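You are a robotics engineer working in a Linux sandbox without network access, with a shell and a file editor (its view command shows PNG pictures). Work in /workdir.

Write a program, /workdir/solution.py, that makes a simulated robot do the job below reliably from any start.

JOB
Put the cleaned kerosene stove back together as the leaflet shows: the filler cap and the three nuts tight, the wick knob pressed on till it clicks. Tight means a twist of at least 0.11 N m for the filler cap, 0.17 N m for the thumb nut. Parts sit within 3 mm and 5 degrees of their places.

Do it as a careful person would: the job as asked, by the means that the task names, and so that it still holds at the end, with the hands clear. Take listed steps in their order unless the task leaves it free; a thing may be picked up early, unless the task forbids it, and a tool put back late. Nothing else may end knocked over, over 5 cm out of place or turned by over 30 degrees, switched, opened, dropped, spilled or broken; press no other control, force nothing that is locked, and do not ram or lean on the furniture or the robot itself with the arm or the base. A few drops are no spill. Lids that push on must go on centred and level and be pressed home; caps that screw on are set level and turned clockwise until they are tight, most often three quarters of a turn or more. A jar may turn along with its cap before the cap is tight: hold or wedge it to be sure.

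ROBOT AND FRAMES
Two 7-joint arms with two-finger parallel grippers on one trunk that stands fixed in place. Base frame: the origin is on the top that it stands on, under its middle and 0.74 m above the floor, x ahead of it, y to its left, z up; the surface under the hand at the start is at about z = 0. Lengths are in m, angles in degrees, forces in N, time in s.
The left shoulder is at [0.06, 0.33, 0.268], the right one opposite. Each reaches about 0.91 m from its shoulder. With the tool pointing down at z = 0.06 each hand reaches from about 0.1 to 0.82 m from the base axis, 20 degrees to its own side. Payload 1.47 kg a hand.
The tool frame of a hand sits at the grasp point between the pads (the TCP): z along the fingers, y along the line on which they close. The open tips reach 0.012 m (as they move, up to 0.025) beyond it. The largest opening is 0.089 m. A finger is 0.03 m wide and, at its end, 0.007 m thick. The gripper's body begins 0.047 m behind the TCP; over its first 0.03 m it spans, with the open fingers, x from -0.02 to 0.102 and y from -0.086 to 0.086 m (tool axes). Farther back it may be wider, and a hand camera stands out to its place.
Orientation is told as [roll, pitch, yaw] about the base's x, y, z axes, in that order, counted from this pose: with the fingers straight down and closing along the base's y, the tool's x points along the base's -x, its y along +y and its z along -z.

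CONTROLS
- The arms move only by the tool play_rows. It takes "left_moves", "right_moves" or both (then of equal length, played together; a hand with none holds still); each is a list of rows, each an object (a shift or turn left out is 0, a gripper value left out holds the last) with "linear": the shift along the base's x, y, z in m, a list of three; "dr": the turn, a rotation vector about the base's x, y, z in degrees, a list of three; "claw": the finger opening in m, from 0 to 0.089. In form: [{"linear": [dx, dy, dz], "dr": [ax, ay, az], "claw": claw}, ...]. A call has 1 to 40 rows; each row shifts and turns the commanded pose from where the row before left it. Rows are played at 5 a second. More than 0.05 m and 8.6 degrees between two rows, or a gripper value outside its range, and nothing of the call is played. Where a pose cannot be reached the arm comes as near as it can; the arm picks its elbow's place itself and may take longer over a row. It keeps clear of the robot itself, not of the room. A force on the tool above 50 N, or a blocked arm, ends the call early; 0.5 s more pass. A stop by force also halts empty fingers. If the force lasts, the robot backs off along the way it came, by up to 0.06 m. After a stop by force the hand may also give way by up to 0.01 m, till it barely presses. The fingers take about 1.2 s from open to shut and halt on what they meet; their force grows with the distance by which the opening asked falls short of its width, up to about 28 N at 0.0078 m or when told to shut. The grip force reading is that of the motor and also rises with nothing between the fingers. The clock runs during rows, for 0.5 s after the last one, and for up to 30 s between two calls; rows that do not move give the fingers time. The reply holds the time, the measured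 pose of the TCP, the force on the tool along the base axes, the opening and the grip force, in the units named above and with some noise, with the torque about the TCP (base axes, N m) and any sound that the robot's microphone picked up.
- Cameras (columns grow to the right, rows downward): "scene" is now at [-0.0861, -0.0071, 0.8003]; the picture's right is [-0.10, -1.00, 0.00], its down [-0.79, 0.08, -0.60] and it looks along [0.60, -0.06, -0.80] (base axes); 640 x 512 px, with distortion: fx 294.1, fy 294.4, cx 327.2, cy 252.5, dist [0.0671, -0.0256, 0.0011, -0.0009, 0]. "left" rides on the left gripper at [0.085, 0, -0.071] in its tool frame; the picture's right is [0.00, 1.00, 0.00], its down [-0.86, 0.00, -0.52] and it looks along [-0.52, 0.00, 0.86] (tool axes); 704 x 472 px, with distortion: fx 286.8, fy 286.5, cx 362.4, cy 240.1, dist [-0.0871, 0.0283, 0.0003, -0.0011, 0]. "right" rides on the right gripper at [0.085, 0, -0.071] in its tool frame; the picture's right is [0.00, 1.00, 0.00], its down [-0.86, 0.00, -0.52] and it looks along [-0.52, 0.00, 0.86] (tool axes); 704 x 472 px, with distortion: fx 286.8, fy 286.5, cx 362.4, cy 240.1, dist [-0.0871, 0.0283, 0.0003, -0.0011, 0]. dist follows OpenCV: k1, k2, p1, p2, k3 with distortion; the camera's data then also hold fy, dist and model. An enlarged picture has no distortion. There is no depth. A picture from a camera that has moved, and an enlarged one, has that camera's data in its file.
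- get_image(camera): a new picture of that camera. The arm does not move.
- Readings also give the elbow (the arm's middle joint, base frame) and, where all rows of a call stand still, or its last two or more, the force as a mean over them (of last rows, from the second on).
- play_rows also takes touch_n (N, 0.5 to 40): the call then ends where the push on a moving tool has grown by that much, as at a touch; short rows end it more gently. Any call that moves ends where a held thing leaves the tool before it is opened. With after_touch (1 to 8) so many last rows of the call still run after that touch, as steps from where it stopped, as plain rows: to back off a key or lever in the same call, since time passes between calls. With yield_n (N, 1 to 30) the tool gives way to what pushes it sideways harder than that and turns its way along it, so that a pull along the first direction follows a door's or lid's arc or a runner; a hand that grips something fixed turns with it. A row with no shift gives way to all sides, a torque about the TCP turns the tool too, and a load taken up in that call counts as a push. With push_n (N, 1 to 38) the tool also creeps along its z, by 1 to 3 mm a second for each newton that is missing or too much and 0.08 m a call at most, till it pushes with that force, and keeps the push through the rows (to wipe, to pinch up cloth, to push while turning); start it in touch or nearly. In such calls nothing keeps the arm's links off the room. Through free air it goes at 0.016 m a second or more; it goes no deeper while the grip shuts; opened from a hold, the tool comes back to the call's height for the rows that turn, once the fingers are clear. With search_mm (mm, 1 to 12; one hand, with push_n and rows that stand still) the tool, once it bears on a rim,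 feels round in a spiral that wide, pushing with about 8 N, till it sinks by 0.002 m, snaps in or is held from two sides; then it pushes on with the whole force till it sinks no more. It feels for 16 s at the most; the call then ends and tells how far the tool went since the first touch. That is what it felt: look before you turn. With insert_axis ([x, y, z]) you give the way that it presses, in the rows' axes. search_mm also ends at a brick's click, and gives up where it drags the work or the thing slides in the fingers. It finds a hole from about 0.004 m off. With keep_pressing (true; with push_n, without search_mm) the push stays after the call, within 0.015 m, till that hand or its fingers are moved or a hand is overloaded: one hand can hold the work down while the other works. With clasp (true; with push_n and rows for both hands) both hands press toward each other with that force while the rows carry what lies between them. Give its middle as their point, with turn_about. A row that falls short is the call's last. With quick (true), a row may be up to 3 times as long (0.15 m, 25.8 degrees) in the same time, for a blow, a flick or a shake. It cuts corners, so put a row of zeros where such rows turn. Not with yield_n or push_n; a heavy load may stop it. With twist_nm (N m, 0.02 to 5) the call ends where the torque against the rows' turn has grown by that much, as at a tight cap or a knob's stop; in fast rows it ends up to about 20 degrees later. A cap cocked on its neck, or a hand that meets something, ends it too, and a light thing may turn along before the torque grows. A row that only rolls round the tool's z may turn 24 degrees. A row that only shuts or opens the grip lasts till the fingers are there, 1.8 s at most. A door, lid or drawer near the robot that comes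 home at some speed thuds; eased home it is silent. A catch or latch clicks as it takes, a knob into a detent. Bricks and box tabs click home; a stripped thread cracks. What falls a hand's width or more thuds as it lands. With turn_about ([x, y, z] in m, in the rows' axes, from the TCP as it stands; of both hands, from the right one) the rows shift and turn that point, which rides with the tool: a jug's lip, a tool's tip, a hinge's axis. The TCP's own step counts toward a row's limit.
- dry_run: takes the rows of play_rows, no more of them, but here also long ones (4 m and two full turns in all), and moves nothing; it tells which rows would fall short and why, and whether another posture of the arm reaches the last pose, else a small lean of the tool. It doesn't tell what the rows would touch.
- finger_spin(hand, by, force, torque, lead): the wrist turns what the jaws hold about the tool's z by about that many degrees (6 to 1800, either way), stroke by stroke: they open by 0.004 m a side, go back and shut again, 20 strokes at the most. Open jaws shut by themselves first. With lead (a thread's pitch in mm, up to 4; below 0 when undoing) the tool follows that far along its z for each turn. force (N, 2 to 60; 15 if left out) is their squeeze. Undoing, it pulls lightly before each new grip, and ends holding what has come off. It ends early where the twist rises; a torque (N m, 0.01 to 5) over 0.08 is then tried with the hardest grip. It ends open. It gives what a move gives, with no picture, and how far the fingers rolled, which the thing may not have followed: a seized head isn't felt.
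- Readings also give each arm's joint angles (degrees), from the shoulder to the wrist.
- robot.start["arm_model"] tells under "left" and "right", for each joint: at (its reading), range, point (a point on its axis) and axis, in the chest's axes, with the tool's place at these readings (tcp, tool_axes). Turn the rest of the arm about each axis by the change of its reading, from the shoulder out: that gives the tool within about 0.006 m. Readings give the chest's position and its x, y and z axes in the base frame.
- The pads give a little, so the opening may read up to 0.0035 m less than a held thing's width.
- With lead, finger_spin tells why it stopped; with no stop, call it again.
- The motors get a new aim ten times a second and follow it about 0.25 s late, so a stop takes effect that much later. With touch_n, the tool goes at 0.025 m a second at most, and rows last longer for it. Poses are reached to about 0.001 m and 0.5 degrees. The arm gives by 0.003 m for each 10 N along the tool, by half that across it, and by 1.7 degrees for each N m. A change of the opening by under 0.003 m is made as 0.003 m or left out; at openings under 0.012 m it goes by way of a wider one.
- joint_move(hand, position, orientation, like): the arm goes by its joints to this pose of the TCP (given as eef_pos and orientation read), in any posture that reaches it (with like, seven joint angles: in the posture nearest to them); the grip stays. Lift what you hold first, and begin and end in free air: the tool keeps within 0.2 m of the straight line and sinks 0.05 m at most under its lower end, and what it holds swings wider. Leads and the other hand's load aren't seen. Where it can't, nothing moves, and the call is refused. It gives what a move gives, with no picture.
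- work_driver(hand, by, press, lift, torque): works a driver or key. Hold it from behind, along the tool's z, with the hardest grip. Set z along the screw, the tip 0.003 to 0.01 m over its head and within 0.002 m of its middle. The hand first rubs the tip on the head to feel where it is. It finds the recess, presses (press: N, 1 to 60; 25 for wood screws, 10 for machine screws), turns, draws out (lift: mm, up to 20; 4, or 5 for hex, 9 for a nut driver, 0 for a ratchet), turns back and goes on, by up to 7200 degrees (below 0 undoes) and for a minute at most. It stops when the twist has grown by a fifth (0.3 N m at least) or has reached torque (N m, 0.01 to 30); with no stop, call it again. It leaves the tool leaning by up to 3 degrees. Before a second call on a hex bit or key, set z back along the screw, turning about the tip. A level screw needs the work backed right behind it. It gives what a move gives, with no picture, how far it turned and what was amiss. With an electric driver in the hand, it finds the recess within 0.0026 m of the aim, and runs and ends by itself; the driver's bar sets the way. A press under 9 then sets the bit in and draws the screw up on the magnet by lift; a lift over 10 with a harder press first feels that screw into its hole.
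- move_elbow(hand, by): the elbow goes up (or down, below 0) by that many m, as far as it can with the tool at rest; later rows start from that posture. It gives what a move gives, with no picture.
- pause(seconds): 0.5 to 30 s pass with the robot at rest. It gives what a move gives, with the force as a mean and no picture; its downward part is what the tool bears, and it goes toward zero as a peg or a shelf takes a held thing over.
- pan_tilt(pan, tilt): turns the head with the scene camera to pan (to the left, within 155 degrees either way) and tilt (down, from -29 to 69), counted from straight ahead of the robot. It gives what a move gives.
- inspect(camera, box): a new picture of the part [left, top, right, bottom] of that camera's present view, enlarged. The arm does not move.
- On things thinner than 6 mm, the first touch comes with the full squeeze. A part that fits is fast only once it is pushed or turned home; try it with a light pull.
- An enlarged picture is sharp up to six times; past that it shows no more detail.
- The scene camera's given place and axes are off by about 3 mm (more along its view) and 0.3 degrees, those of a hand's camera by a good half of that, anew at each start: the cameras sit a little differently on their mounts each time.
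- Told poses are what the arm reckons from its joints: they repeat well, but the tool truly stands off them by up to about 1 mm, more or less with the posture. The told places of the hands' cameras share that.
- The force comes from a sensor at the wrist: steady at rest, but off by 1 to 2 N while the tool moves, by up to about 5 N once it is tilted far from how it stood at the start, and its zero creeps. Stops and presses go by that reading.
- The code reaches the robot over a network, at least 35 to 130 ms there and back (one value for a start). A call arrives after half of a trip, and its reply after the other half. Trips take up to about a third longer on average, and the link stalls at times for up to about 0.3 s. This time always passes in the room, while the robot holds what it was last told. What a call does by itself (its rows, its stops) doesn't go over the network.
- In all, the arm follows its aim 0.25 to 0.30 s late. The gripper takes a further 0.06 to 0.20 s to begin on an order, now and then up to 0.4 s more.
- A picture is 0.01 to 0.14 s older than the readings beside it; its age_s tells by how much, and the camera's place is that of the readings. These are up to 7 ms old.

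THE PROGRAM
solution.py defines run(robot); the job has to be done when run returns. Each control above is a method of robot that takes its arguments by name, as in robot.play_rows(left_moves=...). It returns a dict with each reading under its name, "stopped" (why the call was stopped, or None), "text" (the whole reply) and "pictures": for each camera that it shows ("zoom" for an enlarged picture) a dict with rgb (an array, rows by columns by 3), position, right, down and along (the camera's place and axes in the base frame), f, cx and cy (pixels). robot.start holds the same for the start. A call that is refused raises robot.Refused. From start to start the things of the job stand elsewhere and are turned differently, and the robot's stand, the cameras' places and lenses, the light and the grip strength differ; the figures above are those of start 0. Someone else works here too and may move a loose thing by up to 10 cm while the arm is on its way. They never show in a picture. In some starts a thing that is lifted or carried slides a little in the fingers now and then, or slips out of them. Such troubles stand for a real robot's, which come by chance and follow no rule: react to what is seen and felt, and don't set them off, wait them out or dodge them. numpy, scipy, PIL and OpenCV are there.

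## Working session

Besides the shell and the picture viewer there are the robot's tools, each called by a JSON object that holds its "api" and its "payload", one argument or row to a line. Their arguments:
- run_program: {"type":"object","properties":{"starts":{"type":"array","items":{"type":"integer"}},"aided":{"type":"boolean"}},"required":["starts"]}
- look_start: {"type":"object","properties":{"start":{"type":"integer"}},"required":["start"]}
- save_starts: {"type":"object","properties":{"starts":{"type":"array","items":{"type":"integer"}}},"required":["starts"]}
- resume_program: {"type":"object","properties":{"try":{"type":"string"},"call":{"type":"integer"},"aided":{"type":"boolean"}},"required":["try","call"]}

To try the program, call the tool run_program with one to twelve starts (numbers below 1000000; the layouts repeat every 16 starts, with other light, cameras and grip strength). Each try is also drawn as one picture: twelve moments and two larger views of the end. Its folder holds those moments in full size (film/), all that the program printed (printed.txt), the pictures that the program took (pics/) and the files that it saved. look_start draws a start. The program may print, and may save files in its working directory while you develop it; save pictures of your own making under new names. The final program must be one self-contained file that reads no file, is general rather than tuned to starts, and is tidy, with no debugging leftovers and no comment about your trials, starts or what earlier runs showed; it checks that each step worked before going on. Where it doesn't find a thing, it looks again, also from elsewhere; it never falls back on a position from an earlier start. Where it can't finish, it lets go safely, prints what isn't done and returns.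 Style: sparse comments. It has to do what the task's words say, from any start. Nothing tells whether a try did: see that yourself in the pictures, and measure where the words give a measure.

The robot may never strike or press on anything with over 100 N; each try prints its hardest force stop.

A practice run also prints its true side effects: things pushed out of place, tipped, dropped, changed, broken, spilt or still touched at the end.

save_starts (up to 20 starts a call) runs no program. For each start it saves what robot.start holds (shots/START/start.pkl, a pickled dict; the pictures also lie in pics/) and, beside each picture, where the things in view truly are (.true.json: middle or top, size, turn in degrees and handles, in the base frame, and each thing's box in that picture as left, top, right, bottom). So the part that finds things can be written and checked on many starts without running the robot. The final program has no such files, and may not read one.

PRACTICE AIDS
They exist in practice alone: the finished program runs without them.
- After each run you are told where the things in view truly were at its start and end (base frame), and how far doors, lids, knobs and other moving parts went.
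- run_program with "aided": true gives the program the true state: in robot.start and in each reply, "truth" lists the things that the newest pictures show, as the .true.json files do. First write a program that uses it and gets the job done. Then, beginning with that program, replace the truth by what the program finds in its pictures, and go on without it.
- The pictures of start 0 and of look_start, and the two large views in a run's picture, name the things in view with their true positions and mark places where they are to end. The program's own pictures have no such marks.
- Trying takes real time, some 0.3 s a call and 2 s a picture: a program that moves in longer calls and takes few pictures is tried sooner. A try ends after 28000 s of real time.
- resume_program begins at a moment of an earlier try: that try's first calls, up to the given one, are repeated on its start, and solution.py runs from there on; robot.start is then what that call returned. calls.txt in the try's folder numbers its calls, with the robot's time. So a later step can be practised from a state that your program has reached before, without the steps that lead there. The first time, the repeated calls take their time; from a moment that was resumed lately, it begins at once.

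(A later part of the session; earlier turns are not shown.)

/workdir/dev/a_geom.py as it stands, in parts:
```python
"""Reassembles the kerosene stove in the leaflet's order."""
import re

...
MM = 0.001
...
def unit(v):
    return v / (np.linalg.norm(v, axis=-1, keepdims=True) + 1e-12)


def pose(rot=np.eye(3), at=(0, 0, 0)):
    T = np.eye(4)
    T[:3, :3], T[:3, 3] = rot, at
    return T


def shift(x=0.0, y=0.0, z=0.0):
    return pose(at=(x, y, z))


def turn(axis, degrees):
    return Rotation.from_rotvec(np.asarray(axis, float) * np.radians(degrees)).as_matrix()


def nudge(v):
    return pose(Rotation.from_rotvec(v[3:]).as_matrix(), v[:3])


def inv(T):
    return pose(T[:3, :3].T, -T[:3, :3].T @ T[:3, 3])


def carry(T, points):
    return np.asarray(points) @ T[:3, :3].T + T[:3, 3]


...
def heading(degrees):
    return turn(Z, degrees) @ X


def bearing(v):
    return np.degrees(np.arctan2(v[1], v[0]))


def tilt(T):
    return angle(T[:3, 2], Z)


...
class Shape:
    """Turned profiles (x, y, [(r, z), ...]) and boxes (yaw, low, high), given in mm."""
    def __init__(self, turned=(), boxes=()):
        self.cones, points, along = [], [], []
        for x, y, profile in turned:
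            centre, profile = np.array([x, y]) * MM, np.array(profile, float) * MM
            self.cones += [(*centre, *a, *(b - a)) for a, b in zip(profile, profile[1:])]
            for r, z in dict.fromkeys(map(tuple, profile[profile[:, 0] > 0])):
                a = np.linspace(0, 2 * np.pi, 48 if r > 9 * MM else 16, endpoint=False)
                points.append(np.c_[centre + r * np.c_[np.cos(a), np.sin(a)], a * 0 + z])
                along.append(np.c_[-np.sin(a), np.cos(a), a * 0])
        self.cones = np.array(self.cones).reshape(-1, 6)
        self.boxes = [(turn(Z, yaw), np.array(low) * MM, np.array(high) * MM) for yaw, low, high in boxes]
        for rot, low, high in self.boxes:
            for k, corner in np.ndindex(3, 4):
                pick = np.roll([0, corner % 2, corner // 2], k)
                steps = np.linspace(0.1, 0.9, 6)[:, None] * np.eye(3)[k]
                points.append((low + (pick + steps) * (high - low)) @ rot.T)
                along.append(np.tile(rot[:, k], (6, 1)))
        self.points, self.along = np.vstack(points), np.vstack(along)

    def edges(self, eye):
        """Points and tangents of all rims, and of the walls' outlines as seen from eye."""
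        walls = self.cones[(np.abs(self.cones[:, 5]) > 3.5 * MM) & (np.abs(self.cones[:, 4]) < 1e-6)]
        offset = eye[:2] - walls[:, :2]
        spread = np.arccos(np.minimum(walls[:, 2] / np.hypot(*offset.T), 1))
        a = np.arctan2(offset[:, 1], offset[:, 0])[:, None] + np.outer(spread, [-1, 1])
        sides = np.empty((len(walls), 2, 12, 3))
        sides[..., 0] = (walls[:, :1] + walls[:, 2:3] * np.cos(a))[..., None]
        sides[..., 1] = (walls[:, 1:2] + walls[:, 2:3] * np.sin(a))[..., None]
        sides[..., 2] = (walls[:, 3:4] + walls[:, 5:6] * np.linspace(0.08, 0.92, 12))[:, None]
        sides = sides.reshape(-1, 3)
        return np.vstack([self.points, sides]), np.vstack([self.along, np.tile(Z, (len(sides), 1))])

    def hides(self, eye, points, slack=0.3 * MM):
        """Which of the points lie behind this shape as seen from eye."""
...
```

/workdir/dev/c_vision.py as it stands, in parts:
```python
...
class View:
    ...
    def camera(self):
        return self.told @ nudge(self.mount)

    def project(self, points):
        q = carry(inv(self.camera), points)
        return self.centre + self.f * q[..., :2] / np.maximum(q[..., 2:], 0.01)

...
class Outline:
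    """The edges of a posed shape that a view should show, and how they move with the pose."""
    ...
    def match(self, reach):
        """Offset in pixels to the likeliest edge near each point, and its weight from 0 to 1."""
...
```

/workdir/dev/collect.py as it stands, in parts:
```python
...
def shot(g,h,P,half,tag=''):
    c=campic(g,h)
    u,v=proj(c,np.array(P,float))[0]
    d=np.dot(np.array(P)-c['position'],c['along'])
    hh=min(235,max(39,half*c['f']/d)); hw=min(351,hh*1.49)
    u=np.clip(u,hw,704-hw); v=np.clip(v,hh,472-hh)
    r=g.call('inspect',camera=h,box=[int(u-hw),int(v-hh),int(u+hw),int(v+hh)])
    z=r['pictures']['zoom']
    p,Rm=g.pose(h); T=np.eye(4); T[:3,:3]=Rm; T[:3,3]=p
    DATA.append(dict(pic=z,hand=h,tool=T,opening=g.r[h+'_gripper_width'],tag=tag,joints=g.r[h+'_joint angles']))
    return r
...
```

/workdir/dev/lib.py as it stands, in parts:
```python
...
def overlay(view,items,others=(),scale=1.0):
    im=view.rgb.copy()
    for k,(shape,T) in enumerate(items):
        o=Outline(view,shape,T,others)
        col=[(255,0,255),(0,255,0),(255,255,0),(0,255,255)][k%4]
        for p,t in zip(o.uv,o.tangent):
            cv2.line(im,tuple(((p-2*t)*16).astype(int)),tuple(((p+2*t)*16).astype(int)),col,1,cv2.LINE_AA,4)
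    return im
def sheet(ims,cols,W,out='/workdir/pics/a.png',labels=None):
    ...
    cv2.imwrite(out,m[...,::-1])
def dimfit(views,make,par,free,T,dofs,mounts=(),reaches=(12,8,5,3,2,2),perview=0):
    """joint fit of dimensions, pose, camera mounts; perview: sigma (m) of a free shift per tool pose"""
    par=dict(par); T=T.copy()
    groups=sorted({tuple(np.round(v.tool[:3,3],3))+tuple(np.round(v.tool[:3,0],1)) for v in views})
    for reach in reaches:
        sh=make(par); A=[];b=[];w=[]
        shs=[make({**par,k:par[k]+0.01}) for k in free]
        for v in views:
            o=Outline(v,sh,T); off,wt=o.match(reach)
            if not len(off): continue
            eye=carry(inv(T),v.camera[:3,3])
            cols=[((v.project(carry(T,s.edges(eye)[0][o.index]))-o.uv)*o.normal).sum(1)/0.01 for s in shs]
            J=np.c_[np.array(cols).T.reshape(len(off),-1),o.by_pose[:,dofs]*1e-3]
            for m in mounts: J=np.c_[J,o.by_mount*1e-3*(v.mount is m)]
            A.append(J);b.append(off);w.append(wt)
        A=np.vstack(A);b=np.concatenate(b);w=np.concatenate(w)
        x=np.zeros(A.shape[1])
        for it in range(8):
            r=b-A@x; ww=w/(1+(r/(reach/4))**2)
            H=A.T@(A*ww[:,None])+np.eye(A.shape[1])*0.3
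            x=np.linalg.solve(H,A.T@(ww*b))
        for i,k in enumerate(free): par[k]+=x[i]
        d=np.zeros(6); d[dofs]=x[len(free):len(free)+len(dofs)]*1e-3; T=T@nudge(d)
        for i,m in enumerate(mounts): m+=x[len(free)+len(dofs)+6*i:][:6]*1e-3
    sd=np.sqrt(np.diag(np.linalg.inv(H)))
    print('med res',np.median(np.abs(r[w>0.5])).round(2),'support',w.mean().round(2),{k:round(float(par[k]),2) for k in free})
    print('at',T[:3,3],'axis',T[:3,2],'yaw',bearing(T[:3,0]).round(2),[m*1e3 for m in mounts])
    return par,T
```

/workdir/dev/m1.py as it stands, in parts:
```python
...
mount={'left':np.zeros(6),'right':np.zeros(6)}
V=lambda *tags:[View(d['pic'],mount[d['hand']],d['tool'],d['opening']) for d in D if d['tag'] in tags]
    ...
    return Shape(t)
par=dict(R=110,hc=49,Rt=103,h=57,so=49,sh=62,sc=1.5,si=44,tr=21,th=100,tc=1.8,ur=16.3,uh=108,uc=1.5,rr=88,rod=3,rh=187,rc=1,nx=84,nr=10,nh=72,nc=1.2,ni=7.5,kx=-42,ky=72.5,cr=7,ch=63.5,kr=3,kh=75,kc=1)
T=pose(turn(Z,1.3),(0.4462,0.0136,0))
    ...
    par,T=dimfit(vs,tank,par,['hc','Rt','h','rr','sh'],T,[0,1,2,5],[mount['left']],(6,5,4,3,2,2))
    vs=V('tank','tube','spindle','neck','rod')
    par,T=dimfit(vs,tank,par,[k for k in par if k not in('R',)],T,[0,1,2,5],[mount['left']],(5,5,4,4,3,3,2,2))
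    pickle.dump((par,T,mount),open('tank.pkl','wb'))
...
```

View /workdir/pics/a.png

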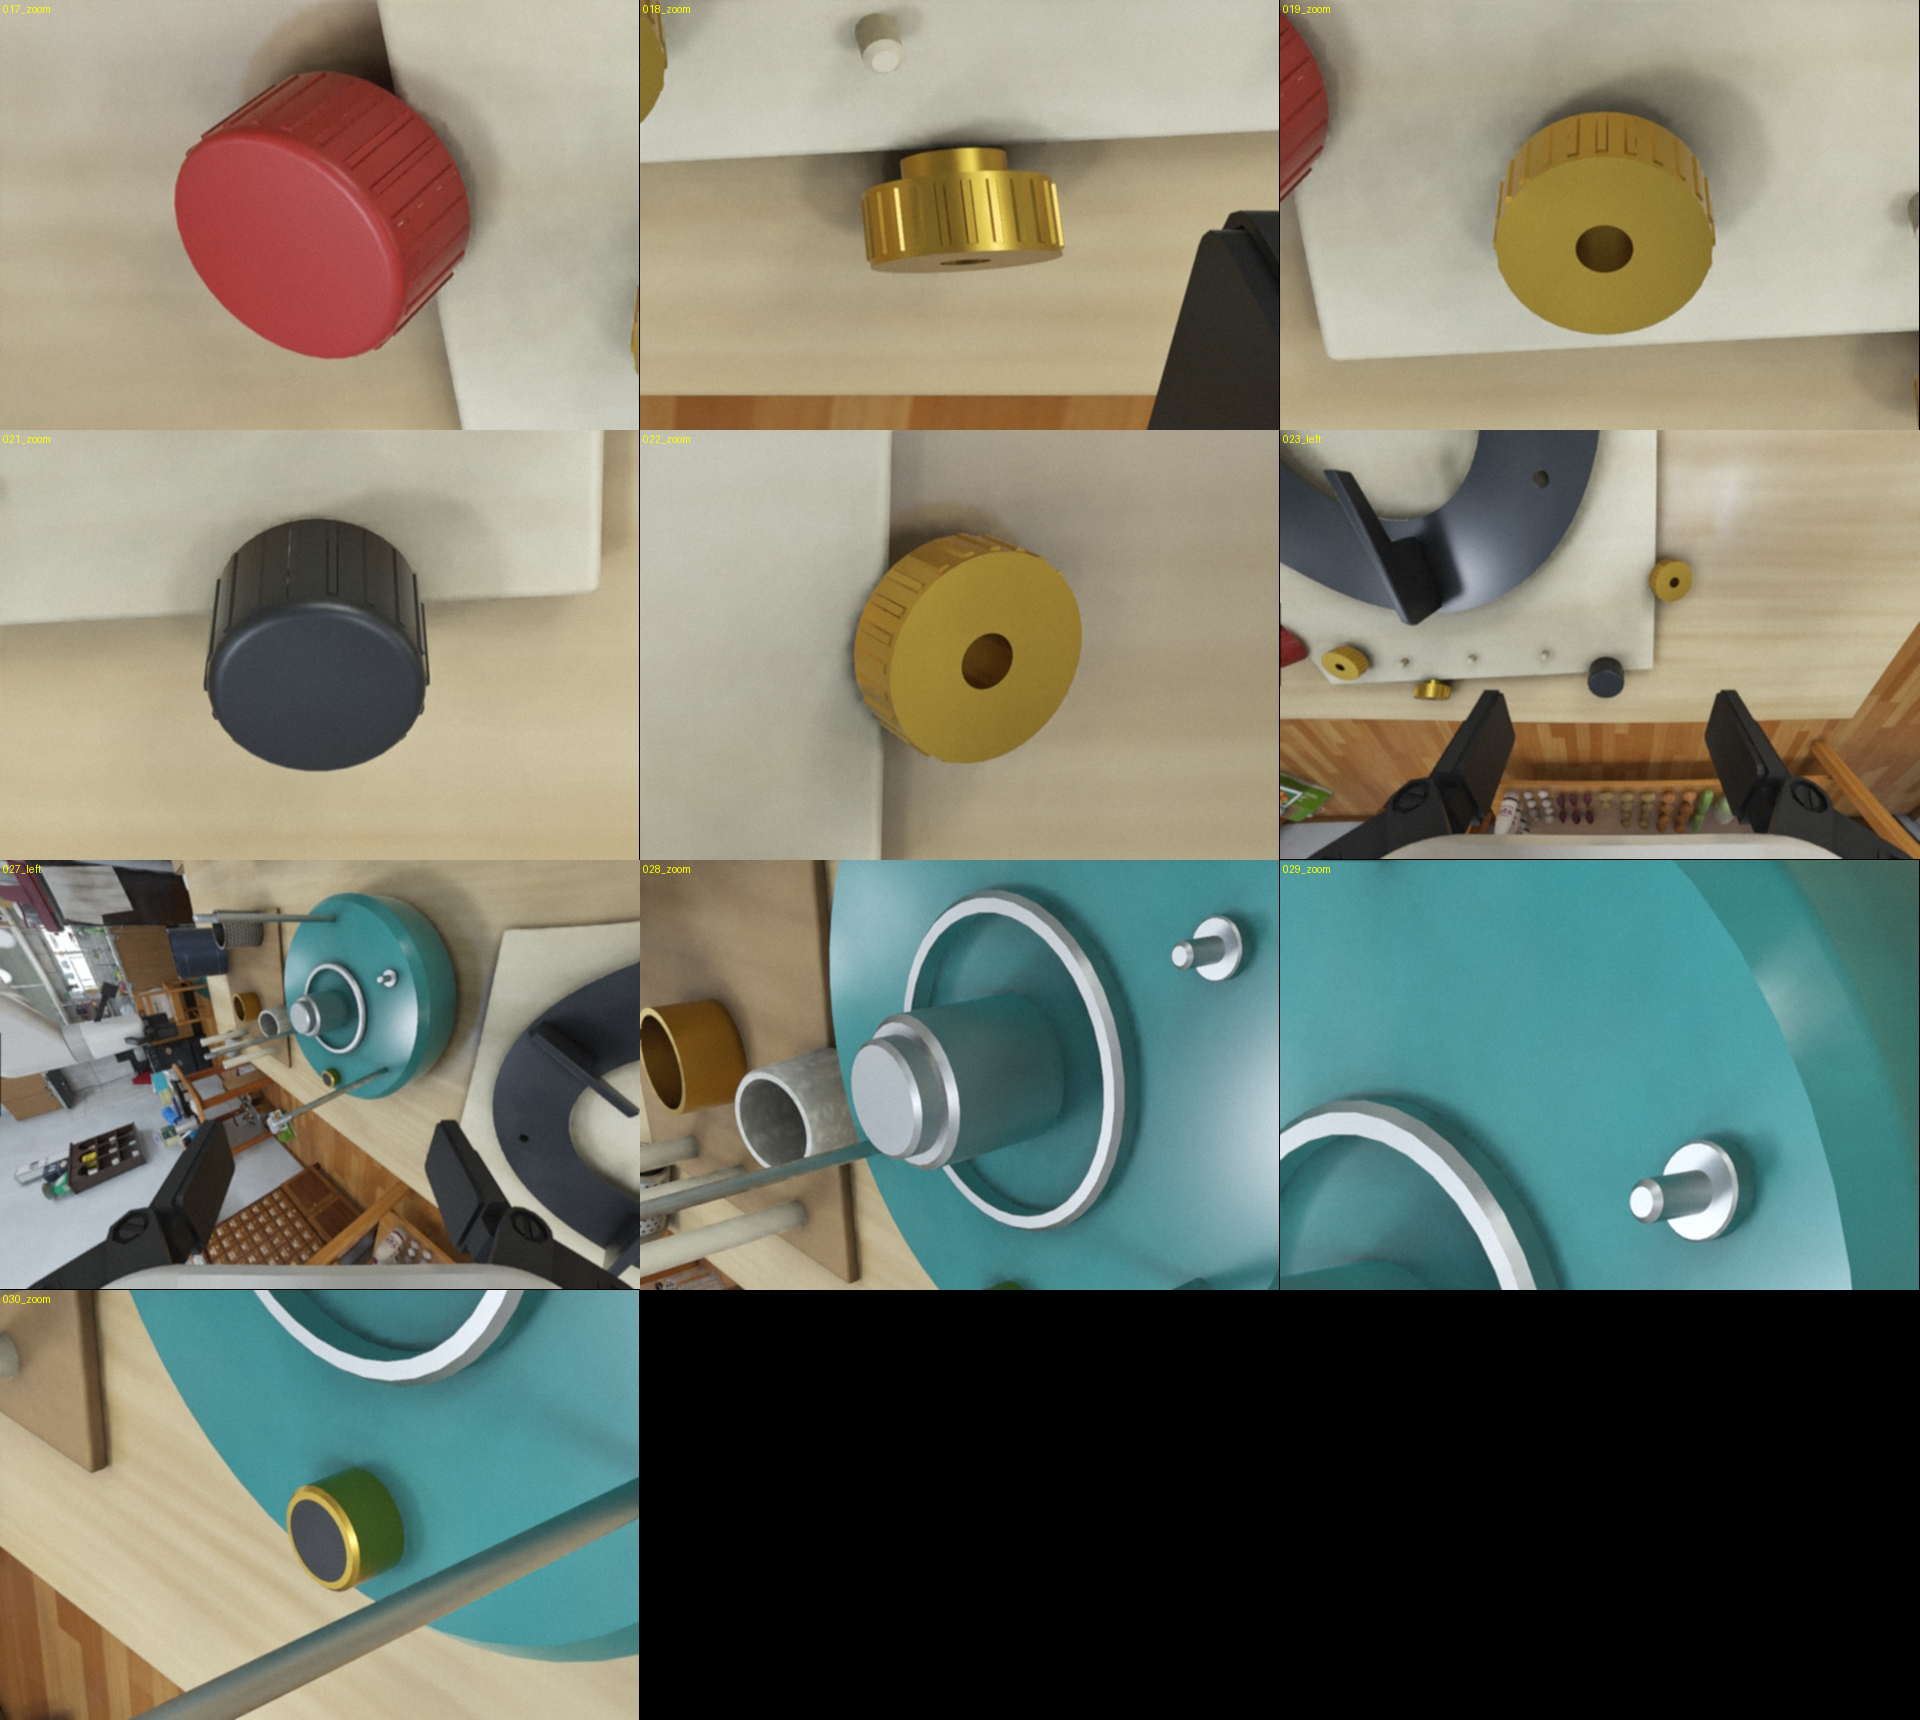

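```bash
cd /workdir/dev; python3 - <<'EOF'
s=open('lib.py').read()
a=s.index('def dimfit')
s=s[:a]+'''def dimfit(views,make,par,free,T,dofs,mounts=(),reaches=(12,8,5,3,2,2),slop=0.5):
    """joint fit of dimensions, pose, camera mounts and a shift per arm posture (sigma slop mm)"""
    par=dict(par); T=T.copy()
    key=lambda v:tuple(np.round(v.tool[:3,3]/0.01))+tuple(np.round(v.tool[:3,0],1))
    groups=sorted({key(v) for v in views})
    for v in views:
        if not hasattr(v,'slop'): v.slop=np.zeros(3)
    for reach in reaches:
        sh=make(par); A=[];b=[];w=[]; shs=[]
        for k in free:
            for e in (0.01,-0.01):
                s=make({**par,k:par[k]+e})
                if len(s.edges(np.ones(3))[0])==len(sh.edges(np.ones(3))[0]): break
            shs.append((s,e))
        for v in views:
            o=Outline(v,sh,T); off,wt=o.match(reach)
            if not len(off): continue
            eye=carry(inv(T),v.camera[:3,3])
            cols=[((v.project(carry(T,s.edges(eye)[0][o.index]))-o.uv)*o.normal).sum(1)/e for s,e in shs]
            J=np.c_[np.array(cols).T.reshape(len(off),-1),o.by_pose[:,dofs]*1e-3]
            for m in mounts: J=np.c_[J,o.by_mount*1e-3*(v.mount is m)]
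            for g in groups: J=np.c_[J,o.by_mount[:,:3]*1e-3*(key(v)==g)]
            A.append(J);b.append(off);w.append(wt)
        A=np.vstack(A);b=np.concatenate(b);w=np.concatenate(w)
        x=np.zeros(A.shape[1]); n=3*len(groups)
        pw=np.full(len(x),0.3); pw[-n:]=30/slop**2
        x0=np.zeros(len(x)); x0[-n:]=-np.concatenate([next(v.slop for v in views if key(v)==g) for g in groups])
        for it in range(8):
            r=b-A@x; ww=w/(1+(r/(reach/4))**2)
            H=A.T@(A*ww[:,None])+np.diag(pw)
            x=np.linalg.solve(H,A.T@(ww*b)+pw*x0)
        for i,k in enumerate(free): par[k]+=x[i]
        d=np.zeros(6); d[dofs]=x[len(free):len(free)+len(dofs)]*1e-3; T=T@nudge(d)
        for i,m in enumerate(mounts): m+=x[len(free)+len(dofs)+6*i:][:6]*1e-3
        for v in views:
            dd=x[-n:].reshape(-1,3)[groups.index(key(v))]; v.slop=v.slop+dd; v.told=v.told@shift(*(dd*1e-3))
    print('med res',np.median(np.abs(r[w>0.5])).round(2),'support',w.mean().round(2),{k:round(float(par[k]),2) for k in free})
    print('at',T[:3,3],'axis',T[:3,2],'yaw',bearing(T[:3,0]).round(2),[m*1e3 for m in mounts])
    print('slop',[next(v.slop for v in views if key(v)==g).round(1).tolist() for g in groups])
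    return par,T
'''
open('lib.py','w').write(s)
s=open('m1.py').read()
s=s.replace("hc=49,Rt=103,h=57,so=49,sh=62","hc=50,Rt=103,h=60,so=49,sh=66").replace("th=100","th=103").replace("uh=108","uh=111").replace("nh=72","nh=74").replace("ch=63.5","ch=65").replace("kh=75","kh=77").replace("kx=-42,ky=72.5","kx=-42,ky=72.7")
s=s.replace("    vs=V('tank','tube'","    par,T=dimfit(vs,tank,par,['hc','Rt','h','rr','sh','th','uh','nh','kh','rh'],T,[0,1,2,5],[mount['left']],(4,4,3,2,2))\n    vs=V('tank','tube'").replace("(5,5,4,4,3,3,2,2)","(8,8,6,6,5,5,4,4,3,3,2,2)")
open('m1.py','w').write(s)
EOF
time python3 m1.py
```

```text
med res 0.68 support 0.82 {'hc': 51.5, 'Rt': 103.29, 'h': 60.91, 'rr': 88.39, 'sh': 67.54}
at [ 0.4469  0.0136 -0.0011] axis [0. 0. 1.] yaw 1.3 [array([-0.2411,  1.2345, -1.0767,  1.1064,  2.0587, -1.0994])]
slop [[-0.0, -0.0, -0.0], [-0.1, 0.0, -0.0], [0.1, -0.0, -0.0], [0.0, 0.0, -0.0], [-0.1, 0.0, 0.0], [-0.1, -0.0, -0.0], [0.1, 0.0, 0.0]]
med res 0.61 support 0.85 {'hc': 51.69, 'Rt': 103.29, 'h': 61.07, 'rr': 88.26, 'sh': 67.55, 'th': 100.87, 'uh': 109.54, 'nh': 73.81, 'kh': 77.32, 'rh': 188.77}
at [ 0.4469  0.0136 -0.0013] axis [0. 0. 1.] yaw 1.29 [array([-0.4978,  1.4453, -0.9452,  2.1236,  3.0293, -1.538 ])]
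slop [[-0.0, 0.0, -0.1], [-0.1, 0.0, 0.0], [0.1, 0.0, -0.0], [0.0, 0.1, -0.1], [-0.1, -0.0, 0.0], [-0.1, -0.1, 0.0], [0.1, 0.0, 0.1]]
med res 0.41 support 0.84 {'hc': 51.22, 'Rt': 103.26, 'h': 59.63, 'so': 49.43, 'sh': 66.61, 'sc': 1.79, 'si': 43.88, 'tr': 21.56, 'th': 99.85, 'tc': 2.02, 'ur': 16.4, 'uh': 107.83, 'uc': 1.46, 'rr': 88.27, 'rod': 2.98, 'rh': 187.07, 'rc': 0.99, 'nx': 84.27, 'nr': 11.42, 'nh': 72.99, 'nc': 2.48, 'ni': 8.9, 'kx': -42.14, 'ky': 72.99, 'cr': 7.02, 'ch': 63.1, 'kr': 3.0, 'kh': 75.79, 'kc': 0.99}
at [0.4469 0.0134 0.0004] axis [0. 0. 1.] yaw 1.11 [array([-0.3561,  1.1841, -0.9193,  1.998 ,  1.4211,  0.2714])]
slop [[-0.2, 0.0, 0.1], [0.1, 0.1, -0.1], [-0.0, 0.1, -0.2], [0.1, -0.1, -0.1], [-0.2, -0.2, 0.1], [-0.1, -0.1, 0.2], [0.3, 0.2, -0.0]]
real	0m4.717s
user	0m6.907s
sys	0m0.227s
```

View /workdir/pics/a.png

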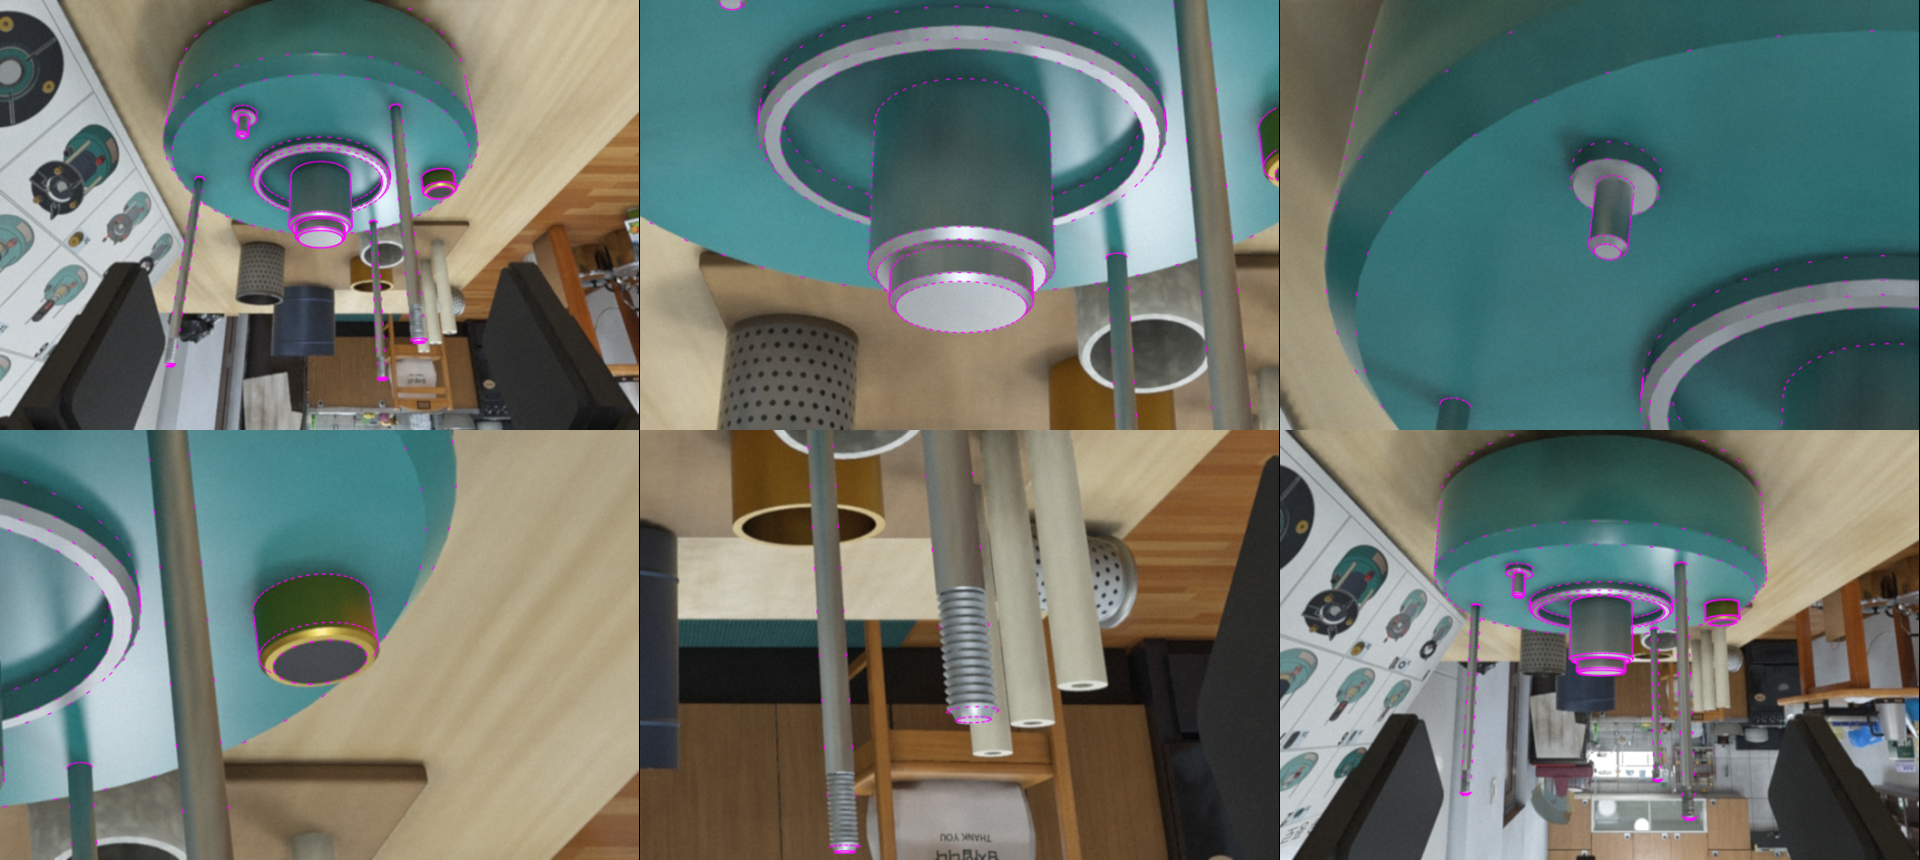

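```bash
cd /workdir/dev; python3 - <<'EOF'
s=open('a_geom.py').read()
s=s.replace("""                a = np.linspace(0, 2 * np.pi, 48 if r > 9 * MM else 16, endpoint=False)
""","""                a = np.linspace(0, 2 * np.pi, 96 if r > 0.04 else 48 if r > 0.005 else 16, endpoint=False)
""").replace("along.append(np.c_[-np.sin(a), np.cos(a), a * 0])","along.append(np.c_[-np.sin(a), np.cos(a), a * 0] * r * a[1])")
s=s.replace("along.append(np.tile(rot[:, k], (6, 1)))","along.append(np.tile(rot[:, k] * (high - low)[k] / 6, (6, 1)))")
s=s.replace("""        sides = sides.reshape(-1, 3)
        return np.vstack([self.points, sides]), np.vstack([self.along, np.tile(Z, (len(sides), 1))])
""","""        upward = np.outer(np.repeat(walls[:, 5] / 12, 24), Z)
        return np.vstack([self.points, sides.reshape(-1, 3)]), np.vstack([self.along, upward])
""")
s=s.replace("""        self.points, self.along = np.vstack(points), np.vstack(along)
""","""        self.points, self.along = np.vstack(points), np.vstack(along)
        self.radius, self.height = np.hypot(*self.points[:, :2].T).max(), self.points[:, 2].max()
        self.size = np.hypot(self.radius, self.height / 2)

    def middle(self, T):
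        return carry(T, Z * self.height / 2)

    def posed(self, middle, rot):
        return pose(rot, middle) @ shift(z=-self.height / 2)
""")
open('a_geom.py','w').write(s)
EOF
cat > c_vision.py <<'EOF'


EDGE = 0.03


def finger_tip(opening):
    """How far the fingertips reach beyond the TCP at this opening."""
    return float(np.interp(opening, [0, 0.02, 0.04, 0.06, 0.075, 0.089], [25, 24.4, 22.6, 19.4, 16, 12])) * MM


def finger_shape(opening):
    half, tip = opening / 2 / MM, finger_tip(opening) / MM
    blocks = (17, half - 0.5, half + 12, -50, tip + 1), (14, half + 4, 86, -60, tip - 45)
    return Shape(boxes=[(yaw, (-x, y0, z0), (x, y1, z1)) for yaw in (0, 180) for x, y0, y1, z0, z1 in blocks])


def lookup(image, uv):
    uv = np.asarray(uv, np.float32)
    return cv2.remap(image, uv[..., 0], uv[..., 1], cv2.INTER_LINEAR, borderMode=cv2.BORDER_REPLICATE)


class View:
    """An undistorted picture; mount is its camera's calibration, shared by all its pictures."""

    def __init__(self, picture, mount, tool=None, opening=None):
        axes = Rotation.from_matrix(np.c_[picture["right"], picture["down"], picture["along"]])
        self.told, self.mount, self.tool = pose(axes.as_matrix(), picture["position"]), mount, tool
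        self.fingers = [] if tool is None else [(finger_shape(opening), tool)]
        self.show(picture["rgb"], picture["f"], np.array([picture["cx"], picture["cy"]]))

    def show(self, rgb, f, centre):
        self.rgb, self.f, self.centre = rgb, f, centre
        self.log = cv2.GaussianBlur(np.log(rgb.astype(np.float32) + 25), (0, 0), 0.7)

    @property
    def camera(self):
        return self.told @ nudge(self.mount)

    def project(self, points):
        q = carry(inv(self.camera), points)
        return self.centre + self.f * q[..., :2] / np.maximum(q[..., 2:], 0.01)

    def ray(self, uv):
        uv = (np.asarray(uv, float) - self.centre) / self.f
        return unit(np.concatenate([uv, np.ones_like(uv[..., :1])], -1) @ self.camera[:3, :3].T)

    def at_height(self, uv, z):
        eye, ray = self.camera[:3, 3], self.ray(uv)
        return eye + ray * (z - eye[2]) / np.minimum(ray[..., 2:], -1e-3)

    def scale(self, point):
        return self.f / max(carry(inv(self.camera), point)[2], 0.03)

    def inside(self, uv, margin=3):
        return ((uv > margin) & (uv < np.array(self.rgb.shape[1::-1]) - margin)).all(-1)

    def covered(self, points, others=()):
        hidden = ~self.inside(self.project(points))
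        eye = self.camera[:3, 3]
        for shape, T in [*self.fingers, *others]:
            hidden |= shape.hides(carry(inv(T), eye), carry(inv(T), points))
        return hidden

    def around(self, point, half, scale):
        """The square round a point, thinned to at most scale pixels a metre; None if out of sight."""
        here, uv = self.scale(point), self.project(point)
        if not self.inside(uv, 0):
            return None
        low = np.maximum(uv - 1.3 * half * here, 0).astype(int)
        high = (uv + 1.3 * half * here).astype(int)
        k = min(1.0, scale / here)
        rgb = cv2.resize(self.rgb[low[1]:high[1], low[0]:high[0]], None, fx=k, fy=k, interpolation=cv2.INTER_AREA)
        part = copy.copy(self)
        part.show(rgb, self.f * k, (self.centre - low + 0.5) * k - 0.5)
        return part

    def edge_maps(self):
        """Edge strength from 0 to 1 for eight directions of the normal."""
        gy, gx = np.gradient(self.log, axis=(0, 1))
        across = np.array([np.linalg.norm(gx * np.cos(a) + gy * np.sin(a), axis=2) for a in np.arange(8) * np.pi / 8])
        clean = np.maximum(across - 1.5 * np.roll(across, 4, axis=0), 0)
        clean = np.maximum(clean - 0.5 * ndimage.gaussian_filter(clean, (0, 2, 2)), 0)
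        return (clean / (clean + 0.7 * EDGE)).astype(np.float32)


class Outline:
    """The edges of a posed shape that a view should show, and how they move with the pose."""

    def __init__(self, view, shape, T, others=()):
        self.view = view
        rel = inv(view.camera) @ T
        eye = inv(rel)[:3, 3]
        points, along = shape.edges(eye)
        facing = np.flatnonzero(~shape.hides(eye, points))
        self.index = facing[~view.covered(carry(T, points[facing]), others)]
        self.share = len(self.index) / max(len(facing), 1)
        points, along = points[self.index], along[self.index] @ rel[:3, :3].T
        q = carry(rel, points)
        flat = q[:, :2] / q[:, 2:]
        self.uv = view.centre + view.f * flat
        step = along[:, :2] - flat * along[:, 2:]
        self.length, self.tangent = np.linalg.norm(step, axis=1), unit(step)
        self.normal = self.tangent[:, ::-1] * [-1, 1]
        pull = np.c_[self.normal, -(self.normal * flat).sum(1)] * view.f / q[:, 2:]
        local = pull @ rel[:3, :3]
        self.by_pose = np.c_[local, np.cross(points, local)]
        self.by_mount = -np.c_[pull, np.cross(q, pull)]

    def match(self, reach):
        """Offset in pixels to the likeliest edge near each point, and its weight from 0 to 1."""
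        if not len(self.uv):
            return np.zeros(0), np.zeros(0)
        span = int(reach) + 2
        line = self.uv[:, None] + np.arange(-span - 2, span + 3)[:, None] * self.normal[:, None]
        colour = sum(lookup(self.view.log, line + k * self.tangent[:, None]) for k in (-2, 0, 2)) / 3
        slope = np.linalg.norm(colour[:, 2:] - colour[:, :-2], axis=2) / 2
        before, here, after = slope[:, :-2], slope[:, 1:-1], slope[:, 2:]
        offset = np.arange(-span, span + 1) + (before - after) / np.minimum(2 * (before - 2 * here + after), -1e-9)
        weight = ((here > before) & (here >= after)) * here ** 2 / (here ** 2 + EDGE ** 2)
        best = np.arange(len(line)), np.argmax(weight * np.exp(-2 * np.minimum(np.abs(offset) / reach, 9) ** 2), 1)
        found = np.abs(offset[best]) < reach
        return np.where(found, offset[best], 0), weight[best] * found

    def sweep(self, maps, reach):
        """Edge score for every shift of the outline by up to reach pixels; maps are padded by reach."""
        direction = np.round(np.arctan2(self.normal[:, 1], self.normal[:, 0]) * 8 / np.pi).astype(int) % 8
        u, v = np.round(self.uv).astype(int).T
        windows = np.lib.stride_tricks.sliding_window_view(maps, (2 * reach + 1,) * 2, axis=(1, 2))
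        return np.tensordot(self.length.astype(np.float32), windows[direction, v, u], 1) - 0.2 * self.length.sum()


def solve(jacobian, offset, weight, reach, sigma, drift):
    """Robust least squares with a Gaussian prior that has been left by drift already."""
    x, prior = np.zeros(len(sigma)), 4 / np.asarray(sigma) ** 2
    for _ in range(5):
        w = weight / (1 + ((offset - jacobian @ x) / (0.3 * reach)) ** 2)
        x = np.linalg.solve(jacobian.T @ (jacobian * w[:, None]) + np.diag(prior), jacobian.T @ (w * offset) - prior * drift)
    return x


def freedom(side, along, lean, spin):
    return np.array([side * MM, side * MM, along * MM, *np.radians([lean, lean, spin])]) + 1e-7


LOOSE = freedom(10, 10, 15, 0)


def refine(views, shape, T, sigma=LOOSE, others=(), reaches=(4, 3, 2, 2)):
    drift = np.zeros(6)
    for reach in reaches:
        outlines = [Outline(view, shape, T, others) for view in views]
        offset, weight = map(np.concatenate, zip(*(o.match(reach) for o in outlines)))
        x = solve(np.vstack([o.by_pose for o in outlines]), offset, weight, reach, sigma, drift)
        T, drift = T @ nudge(x), drift + x
    return T


def support(views, shape, T, others=()):
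    """The share of the expected edges that the views show, and the length of edge that this explains."""
    shown = expected = 0.0
    for view in views:
        outline = Outline(view, shape, T, others)
        offset, weight = outline.match(2.5)
        shown += (outline.length * weight * np.exp(-(offset / 1.5) ** 2)).sum()
        expected += outline.length.sum()
    return shown / max(expected, shape.size), shown - 0.3 * expected


def thinned(views, shape, T, pixels, half=1.6):
    parts = (view.around(shape.middle(T), half * shape.size, pixels / shape.size) for view in views)
    return [part for part in parts if part is not None and min(part.rgb.shape[:2]) > 8]


def polish(views, shape, T, sigma=LOOSE, others=(), levels=(30, 70)):
    """Refines a pose from coarse pictures to the full ones."""
    for pixels in levels:
        coarse = thinned(views, shape, T, pixels)
        if coarse:
            T = refine(coarse, shape, T, sigma, others, (4, 3, 3, 2))
    return refine(views, shape, T, sigma, others)


def sphere(step, limit=180):
    """Directions about step degrees apart, up to limit degrees from the vertical."""
    return [turn(Z, around) @ turn(Y, lean)
            for lean in np.arange(0, limit + 1, step)
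            for around in np.linspace(0, 360, max(1, round(360 * np.sin(np.radians(lean)) / step)), endpoint=False)]


def crossing(rays, near, weight=0.02):
    """The point nearest to some (eye, direction) rays, drawn a little toward near."""
    forms = [np.eye(3) - np.outer(d, d) for _, d in rays]
    return np.linalg.solve(sum(forms) + weight * np.eye(3), sum(F @ e for F, (e, _) in zip(forms, rays)) + weight * near)


def search(views, shape, guesses, doubt, sigma=LOOSE, others=(), keep=6):
    """Best pose among the guesses, each of which may be off sideways by doubt; with its support."""
    coarse = thinned(views, shape, guesses[0], 26, 1.3 + doubt / shape.size)
    if not coarse:
        return guesses[0], 0.0
    reaches = [max(2, int(doubt * view.scale(shape.middle(guesses[0])))) for view in coarse]
    maps = [np.pad(view.edge_maps(), ((0, 0), (r, r), (r, r))) for view, r in zip(coarse, reaches)]
    ranked = []
    for T in guesses:
        total, rays, middle = 0.0, [], shape.middle(T)
        for view, edge_map, reach in zip(coarse, maps, reaches):
            score = Outline(view, shape, T, others).sweep(edge_map, reach)
            v, u = np.unravel_index(np.argmax(score), score.shape)
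            total += score[v, u]
            rays.append((view.camera[:3, 3], view.ray(view.project(middle) + [u - reach, v - reach])))
        ranked.append((total, shape.posed(crossing(rays, middle), T[:3, :3])))
    ranked.sort(key=lambda item: -item[0])
    fits = [polish(views, shape, T, sigma, others) for _, T in ranked[:keep]]
    (share, _), T = max(((support(views, shape, T, others), T) for T in fits), key=lambda item: item[0][1])
    return T, share
EOF
sed -i 's/^import re$/import copy\nimport re/' a_geom.py
cat > m2.py <<'EOF'
from lib import *
D=pickle.load(open('/workdir/runs/006_start0/data.pkl','rb'))
_,_,mount=pickle.load(open('tank.pkl','rb'))
V=lambda *tags:[View(d['pic'],mount[d['hand']],d['tool'],d['opening']) for d in D if d['tag'] in tags]
tube=lambda p:Shape([(0,0,[(p['i'],0),(p['o'],0),(p['o'],p['h']),(p['i'],p['h']),(p['i'],0)])])
chim=lambda p:Shape([(0,0,[(p['i'],0),(p['o'],0),(p['o'],p['b1']),(p['o'],p['b2']),(p['o'],p['h']),(p['i'],p['h']),(p['i'],0)])])
inner=lambda p:Shape([(0,0,[(p['i'],40),(p['i'],0),(p['o'],0),(p['o'],p['fh']),(p['f'],p['fh']),(p['f'],p['h']),(0,p['h'])])])
nut=lambda p:Shape([(0,0,[(p['i'],0),(p['c'],0),(p['c'],p['ch']),(p['o'],p['ch']),(p['o'],p['h']),(p['i'],p['h']),(p['i'],0)])])
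cap=lambda p:Shape([(0,0,[(0,0),(p['o'],0),(p['o'],p['h']-p['c']),(p['o']-p['c'],p['h']),(0,p['h'])])])
def plate(p):
    return Shape([(0,0,[(p['i'],0),(p['o'],0),(p['o'],p['t']),(p['i'],p['t']),(p['i'],0)])]+[(*(heading(a)[:2]*p['hr']),[(p['hole'],p['t']),(p['hole'],p['t']-0.1)]) for a in (60,180,300)],
      [(a,(p['f0'],-p['w'],p['fb']),(p['f1'],p['w'],p['h'])) for a in (0,120,240)])
ims=[]
def go(tag,make,par,at,free,mounts=(),lim=100,extra=()):
    vs=V(tag); sh=make(par); t=time.time()
    T,s=search(vs,sh,[sh.posed(at,R) for R in sphere(18,lim)],0.008)
    print('==',tag,round(s,2),round(tilt(T),1),sh.middle(T),round(time.time()-t,1),'s')
    vs=vs+V(*extra)
    par,T=dimfit(vs,make,par,free,T,[0,1,2,3,4],mounts,(8,6,6,5,4,3,2,2))
    ims.append(overlay(vs[1],[(make(par),T)]))
if __name__=='__main__':
  go('guide',tube,dict(i=26.5,o=30,h=38),(.517,-.306,.027),['i','o','h'],[mount['right']])
  go('ring',tube,dict(i=22,o=26,h=45),(.516,-.175,.029),['i','o','h'])
  go('outer',tube,dict(i=26.5,o=30,h=68),(.368,-.262,.042),['i','o','h'])
  go('chimney',chim,dict(i=49.5,o=53,h=106,b1=18,b2=88),(.416,-.467,.06),['i','o','h','b1','b2'])
  go('post',tube,dict(i=3.6,o=8,h=112),(.596,-.306,.064),['i','o'],extra=['posttop'])
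  go('inner',inner,dict(i=17,o=20,h=70,fh=67,f=23),(.656,-.465,.021),['i','o','h','fh','f'])
  go('nut1',nut,dict(i=3,o=12,h=14,ch=5,c=6),(.651,.254,.011),['i','o','ch','c'])
  go('nut2',nut,dict(i=3,o=12,h=14,ch=5,c=6),(.62,.2,.015),['i','o','ch'])
  go('cap',cap,dict(o=15,h=16,c=1),(.607,.151,.013),['o','h','c'])
  go('knob',cap,dict(o=12.5,h=18,c=1),(.632,.397,.017),['o','h','c'])
  par=dict(i=55,o=110,t=4,hr=88,hole=4,f0=32,f1=108,w=2.5,fb=14,h=34)
  vs=V('plate'); T=pose(turn(Z,4),(.4665,.287,.018))
  par,T=dimfit(vs,plate,par,list(par),T,[0,1,2,3,4,5],(),(12,10,8,8,6,6,5,4,3,2,2))
  ims+=[overlay(vs[k],[(plate(par),T)]) for k in (0,5)]
  sheet(ims,4,480)
EOF
time python3 m2.py | grep -v slop
```

```text
== guide 0.27 0.3 [ 0.5172 -0.3049  0.0188] 0.6 s
med res 0.18 support 0.91 {'i': 27.19, 'o': 30.89, 'h': 38.2}
at [ 0.517  -0.3049  0.0001] axis [ 0.0001 -0.0007  1.    ] yaw 0.0 [array([0.4105, 0.225 , 0.4972, 0.0527, 1.7569, 1.1208])]
== ring 0.39 16.2 [ 0.5154 -0.1713  0.0225] 0.5 s
med res 0.17 support 0.77 {'i': 22.47, 'o': 25.56, 'h': 47.86}
at [ 0.5156 -0.1772 -0.0031] axis [0.0005 0.2715 0.9624] yaw 60.35 []
== outer 0.47 1.2 [ 0.3648 -0.2597  0.0369] 0.6 s
med res 0.25 support 0.88 {'i': 27.32, 'o': 30.85, 'h': 65.29}
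at [ 0.3639 -0.2594  0.0037] axis [-0.001 -0.001  1.   ] yaw 0.02 []
== chimney 0.51 8.8 [ 0.415  -0.468   0.0532] 0.8 s
med res 0.26 support 0.92 {'i': 51.09, 'o': 54.34, 'h': 109.09, 'b1': 18.22, 'b2': 90.34}
at [ 0.4137 -0.4624 -0.0019] axis [-0.     -0.1399  0.9902] yaw -60.51 []
== post 0.59 0.2 [ 0.5979 -0.304   0.0591] 0.5 s
med res 0.2 support 0.88 {'i': 3.64, 'o': 8.29}
at [ 0.5983 -0.3041  0.0026] axis [-0.0016 -0.0005  1.    ] yaw 0.0 []
== inner 0.43 85.9 [ 0.6602 -0.4674  0.0133] 0.5 s
med res 0.53 support 0.72 {'i': 17.75, 'o': 20.46, 'h': 67.12, 'fh': 67.14, 'f': 22.87}
at [ 0.6289 -0.4524  0.0101] axis [ 0.9026 -0.4227  0.0814] yaw -20.86 []
== nut1 0.38 39.4 [0.6515 0.2549 0.0102] 0.6 s
med res 0.27 support 0.87 {'i': 3.3, 'o': 12.5, 'ch': 3.87, 'c': 7.18}
at [0.6467 0.2543 0.0053] axis [0.6584 0.042  0.7515] yaw -0.23 []
== nut2 0.3 4.9 [0.6201 0.2001 0.0157] 0.6 s
med res 0.51 support 0.65 {'i': 3.32, 'o': 12.53, 'ch': 6.66}
at [0.6205 0.1996 0.0083] axis [-0.0097  0.0531  0.9985] yaw 60.3 []
== cap 0.44 19.9 [0.6075 0.1507 0.0129] 0.6 s
med res 0.42 support 0.75 {'o': 15.26, 'h': 16.04, 'c': 0.51}
at [0.6071 0.1532 0.005 ] axis [ 0.0258 -0.3553  0.9344] yaw -59.93 []
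== knob 0.42 6.0 [0.6327 0.3975 0.0174] 0.5 s
med res 0.88 support 0.7 {'o': 12.5, 'h': 18.78, 'c': 0.84}
at [0.6335 0.3973 0.0077] axis [-0.0949 -0.0027  0.9955] yaw 179.97 []
med res 0.33 support 0.87 {'i': 56.38, 'o': 110.45, 't': 3.87, 'hr': 88.52, 'hole': 3.62, 'f0': 36.46, 'f1': 105.7, 'w': 1.99, 'fb': 27.23, 'h': 32.51}
at [0.4684 0.2871 0.0172] axis [-0.0025 -0.0002  1.    ] yaw 3.71 []
real	0m7.633s
user	0m8.100s
sys	0m0.240s
```

```bash
cd /workdir/dev; python3 - <<'EOF'
s=open('m2.py').read()
s=s.replace("  go('guide',tube,dict(i=26.5,o=30,h=38),(.517,-.306,.027),['i','o','h'],[mount['right']])","""  dimfit(V('guide'),tube,dict(i=26.5,o=30,h=38),['i'],shift(.517,-.306,.008),[0,1],[mount['right']],(14,12,10,8,6,5,4,3,2,2))
  go('guide',tube,dict(i=26.5,o=30,h=38),(.517,-.306,.027),['i','o','h'])""")
s=s.replace("dict(i=3,o=12,h=14,ch=5,c=6)","dict(i=3.3,o=12.4,h=14,ch=4,c=7)").replace("dict(i=17,o=20,h=70,fh=67,f=23)","dict(i=17,o=20,h=70,fh=67.5,f=23)")
open('m2.py','w').write(s)
EOF
time python3 m2.py | grep -v slop
```

```text
med res 0.24 support 0.91 {'i': 26.42}
at [ 0.5166 -0.3057  0.008 ] axis [0. 0. 1.] yaw 0.0 [array([0.544 , 3.3657, 2.6246, 4.9065, 1.0087, 1.975 ])]
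== guide 0.8 0.1 [ 0.5166 -0.3056  0.0269] 0.6 s
med res 0.2 support 0.91 {'i': 26.41, 'o': 30.01, 'h': 37.64}
at [ 0.5166 -0.3056  0.0083] axis [-0.0003 -0.0011  1.    ] yaw 179.89 []
== ring 0.46 16.7 [ 0.5156 -0.174   0.0266] 0.5 s
med res 0.35 support 0.78 {'i': 21.85, 'o': 24.86, 'h': 46.51}
at [ 0.5153 -0.1813  0.0052] axis [0.0013 0.2731 0.962 ] yaw 60.36 []
== outer 0.62 0.1 [ 0.3678 -0.2613  0.0415] 0.6 s
med res 0.35 support 0.91 {'i': 26.49, 'o': 29.92, 'h': 68.12}
at [ 0.3679 -0.2612  0.0077] axis [-0.0004 -0.0018  1.    ] yaw 0.0 []
== chimney 0.66 8.0 [ 0.4161 -0.4658  0.0597] 0.7 s
med res 0.41 support 0.91 {'i': 49.48, 'o': 52.66, 'h': 105.79, 'b1': 17.87, 'b2': 87.69}
at [ 0.4163 -0.4578  0.0076] axis [ 0.0002 -0.1422  0.9898] yaw -60.58 []
== post 0.72 0.4 [ 0.5953 -0.305   0.0648] 0.5 s
med res 0.25 support 0.89 {'i': 3.51, 'o': 8.03}
at [ 0.5957 -0.3049  0.0088] axis [-0.0067 -0.0017  1.    ] yaw -0.0 []
== inner 0.45 86.0 [ 0.657  -0.4643  0.0197] 0.5 s
med res 0.55 support 0.67 {'i': 17.4, 'o': 19.96, 'h': 71.58, 'fh': 67.07, 'f': 20.69}
at [ 0.6254 -0.4494  0.0172] axis [ 0.9059 -0.4161  0.0787] yaw -21.03 []
== nut1 0.56 41.4 [0.6511 0.2544 0.0109] 0.6 s
med res 0.27 support 0.87 {'i': 3.3, 'o': 12.53, 'ch': 3.87, 'c': 7.27}
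at [0.6466 0.2543 0.0053] axis [0.6603 0.0421 0.7499] yaw 30.43 []
== nut2 0.47 1.3 [0.6203 0.2004 0.0152] 0.6 s
med res 0.27 support 0.85 {'i': 3.31, 'o': 12.55, 'ch': 3.87}
at [0.6204 0.2003 0.0081] axis [-0.0001  0.0004  1.    ] yaw 60.04 []
== cap 0.44 19.9 [0.6075 0.1507 0.0129] 0.6 s
med res 0.42 support 0.75 {'o': 15.26, 'h': 16.04, 'c': 0.51}
at [0.6071 0.1532 0.005 ] axis [ 0.0258 -0.3553  0.9344] yaw -59.93 []
== knob 0.42 6.0 [0.6327 0.3975 0.0174] 0.5 s
med res 0.88 support 0.7 {'o': 12.5, 'h': 18.78, 'c': 0.84}
at [0.6335 0.3973 0.0077] axis [-0.0949 -0.0027  0.9955] yaw 179.97 []
med res 0.33 support 0.87 {'i': 56.38, 'o': 110.45, 't': 3.87, 'hr': 88.52, 'hole': 3.62, 'f0': 36.46, 'f1': 105.7, 'w': 1.99, 'fb': 27.23, 'h': 32.51}
at [0.4684 0.2871 0.0172] axis [-0.0025 -0.0002  1.    ] yaw 3.71 []
real	0m7.584s
user	0m8.202s
sys	0m0.172s
```

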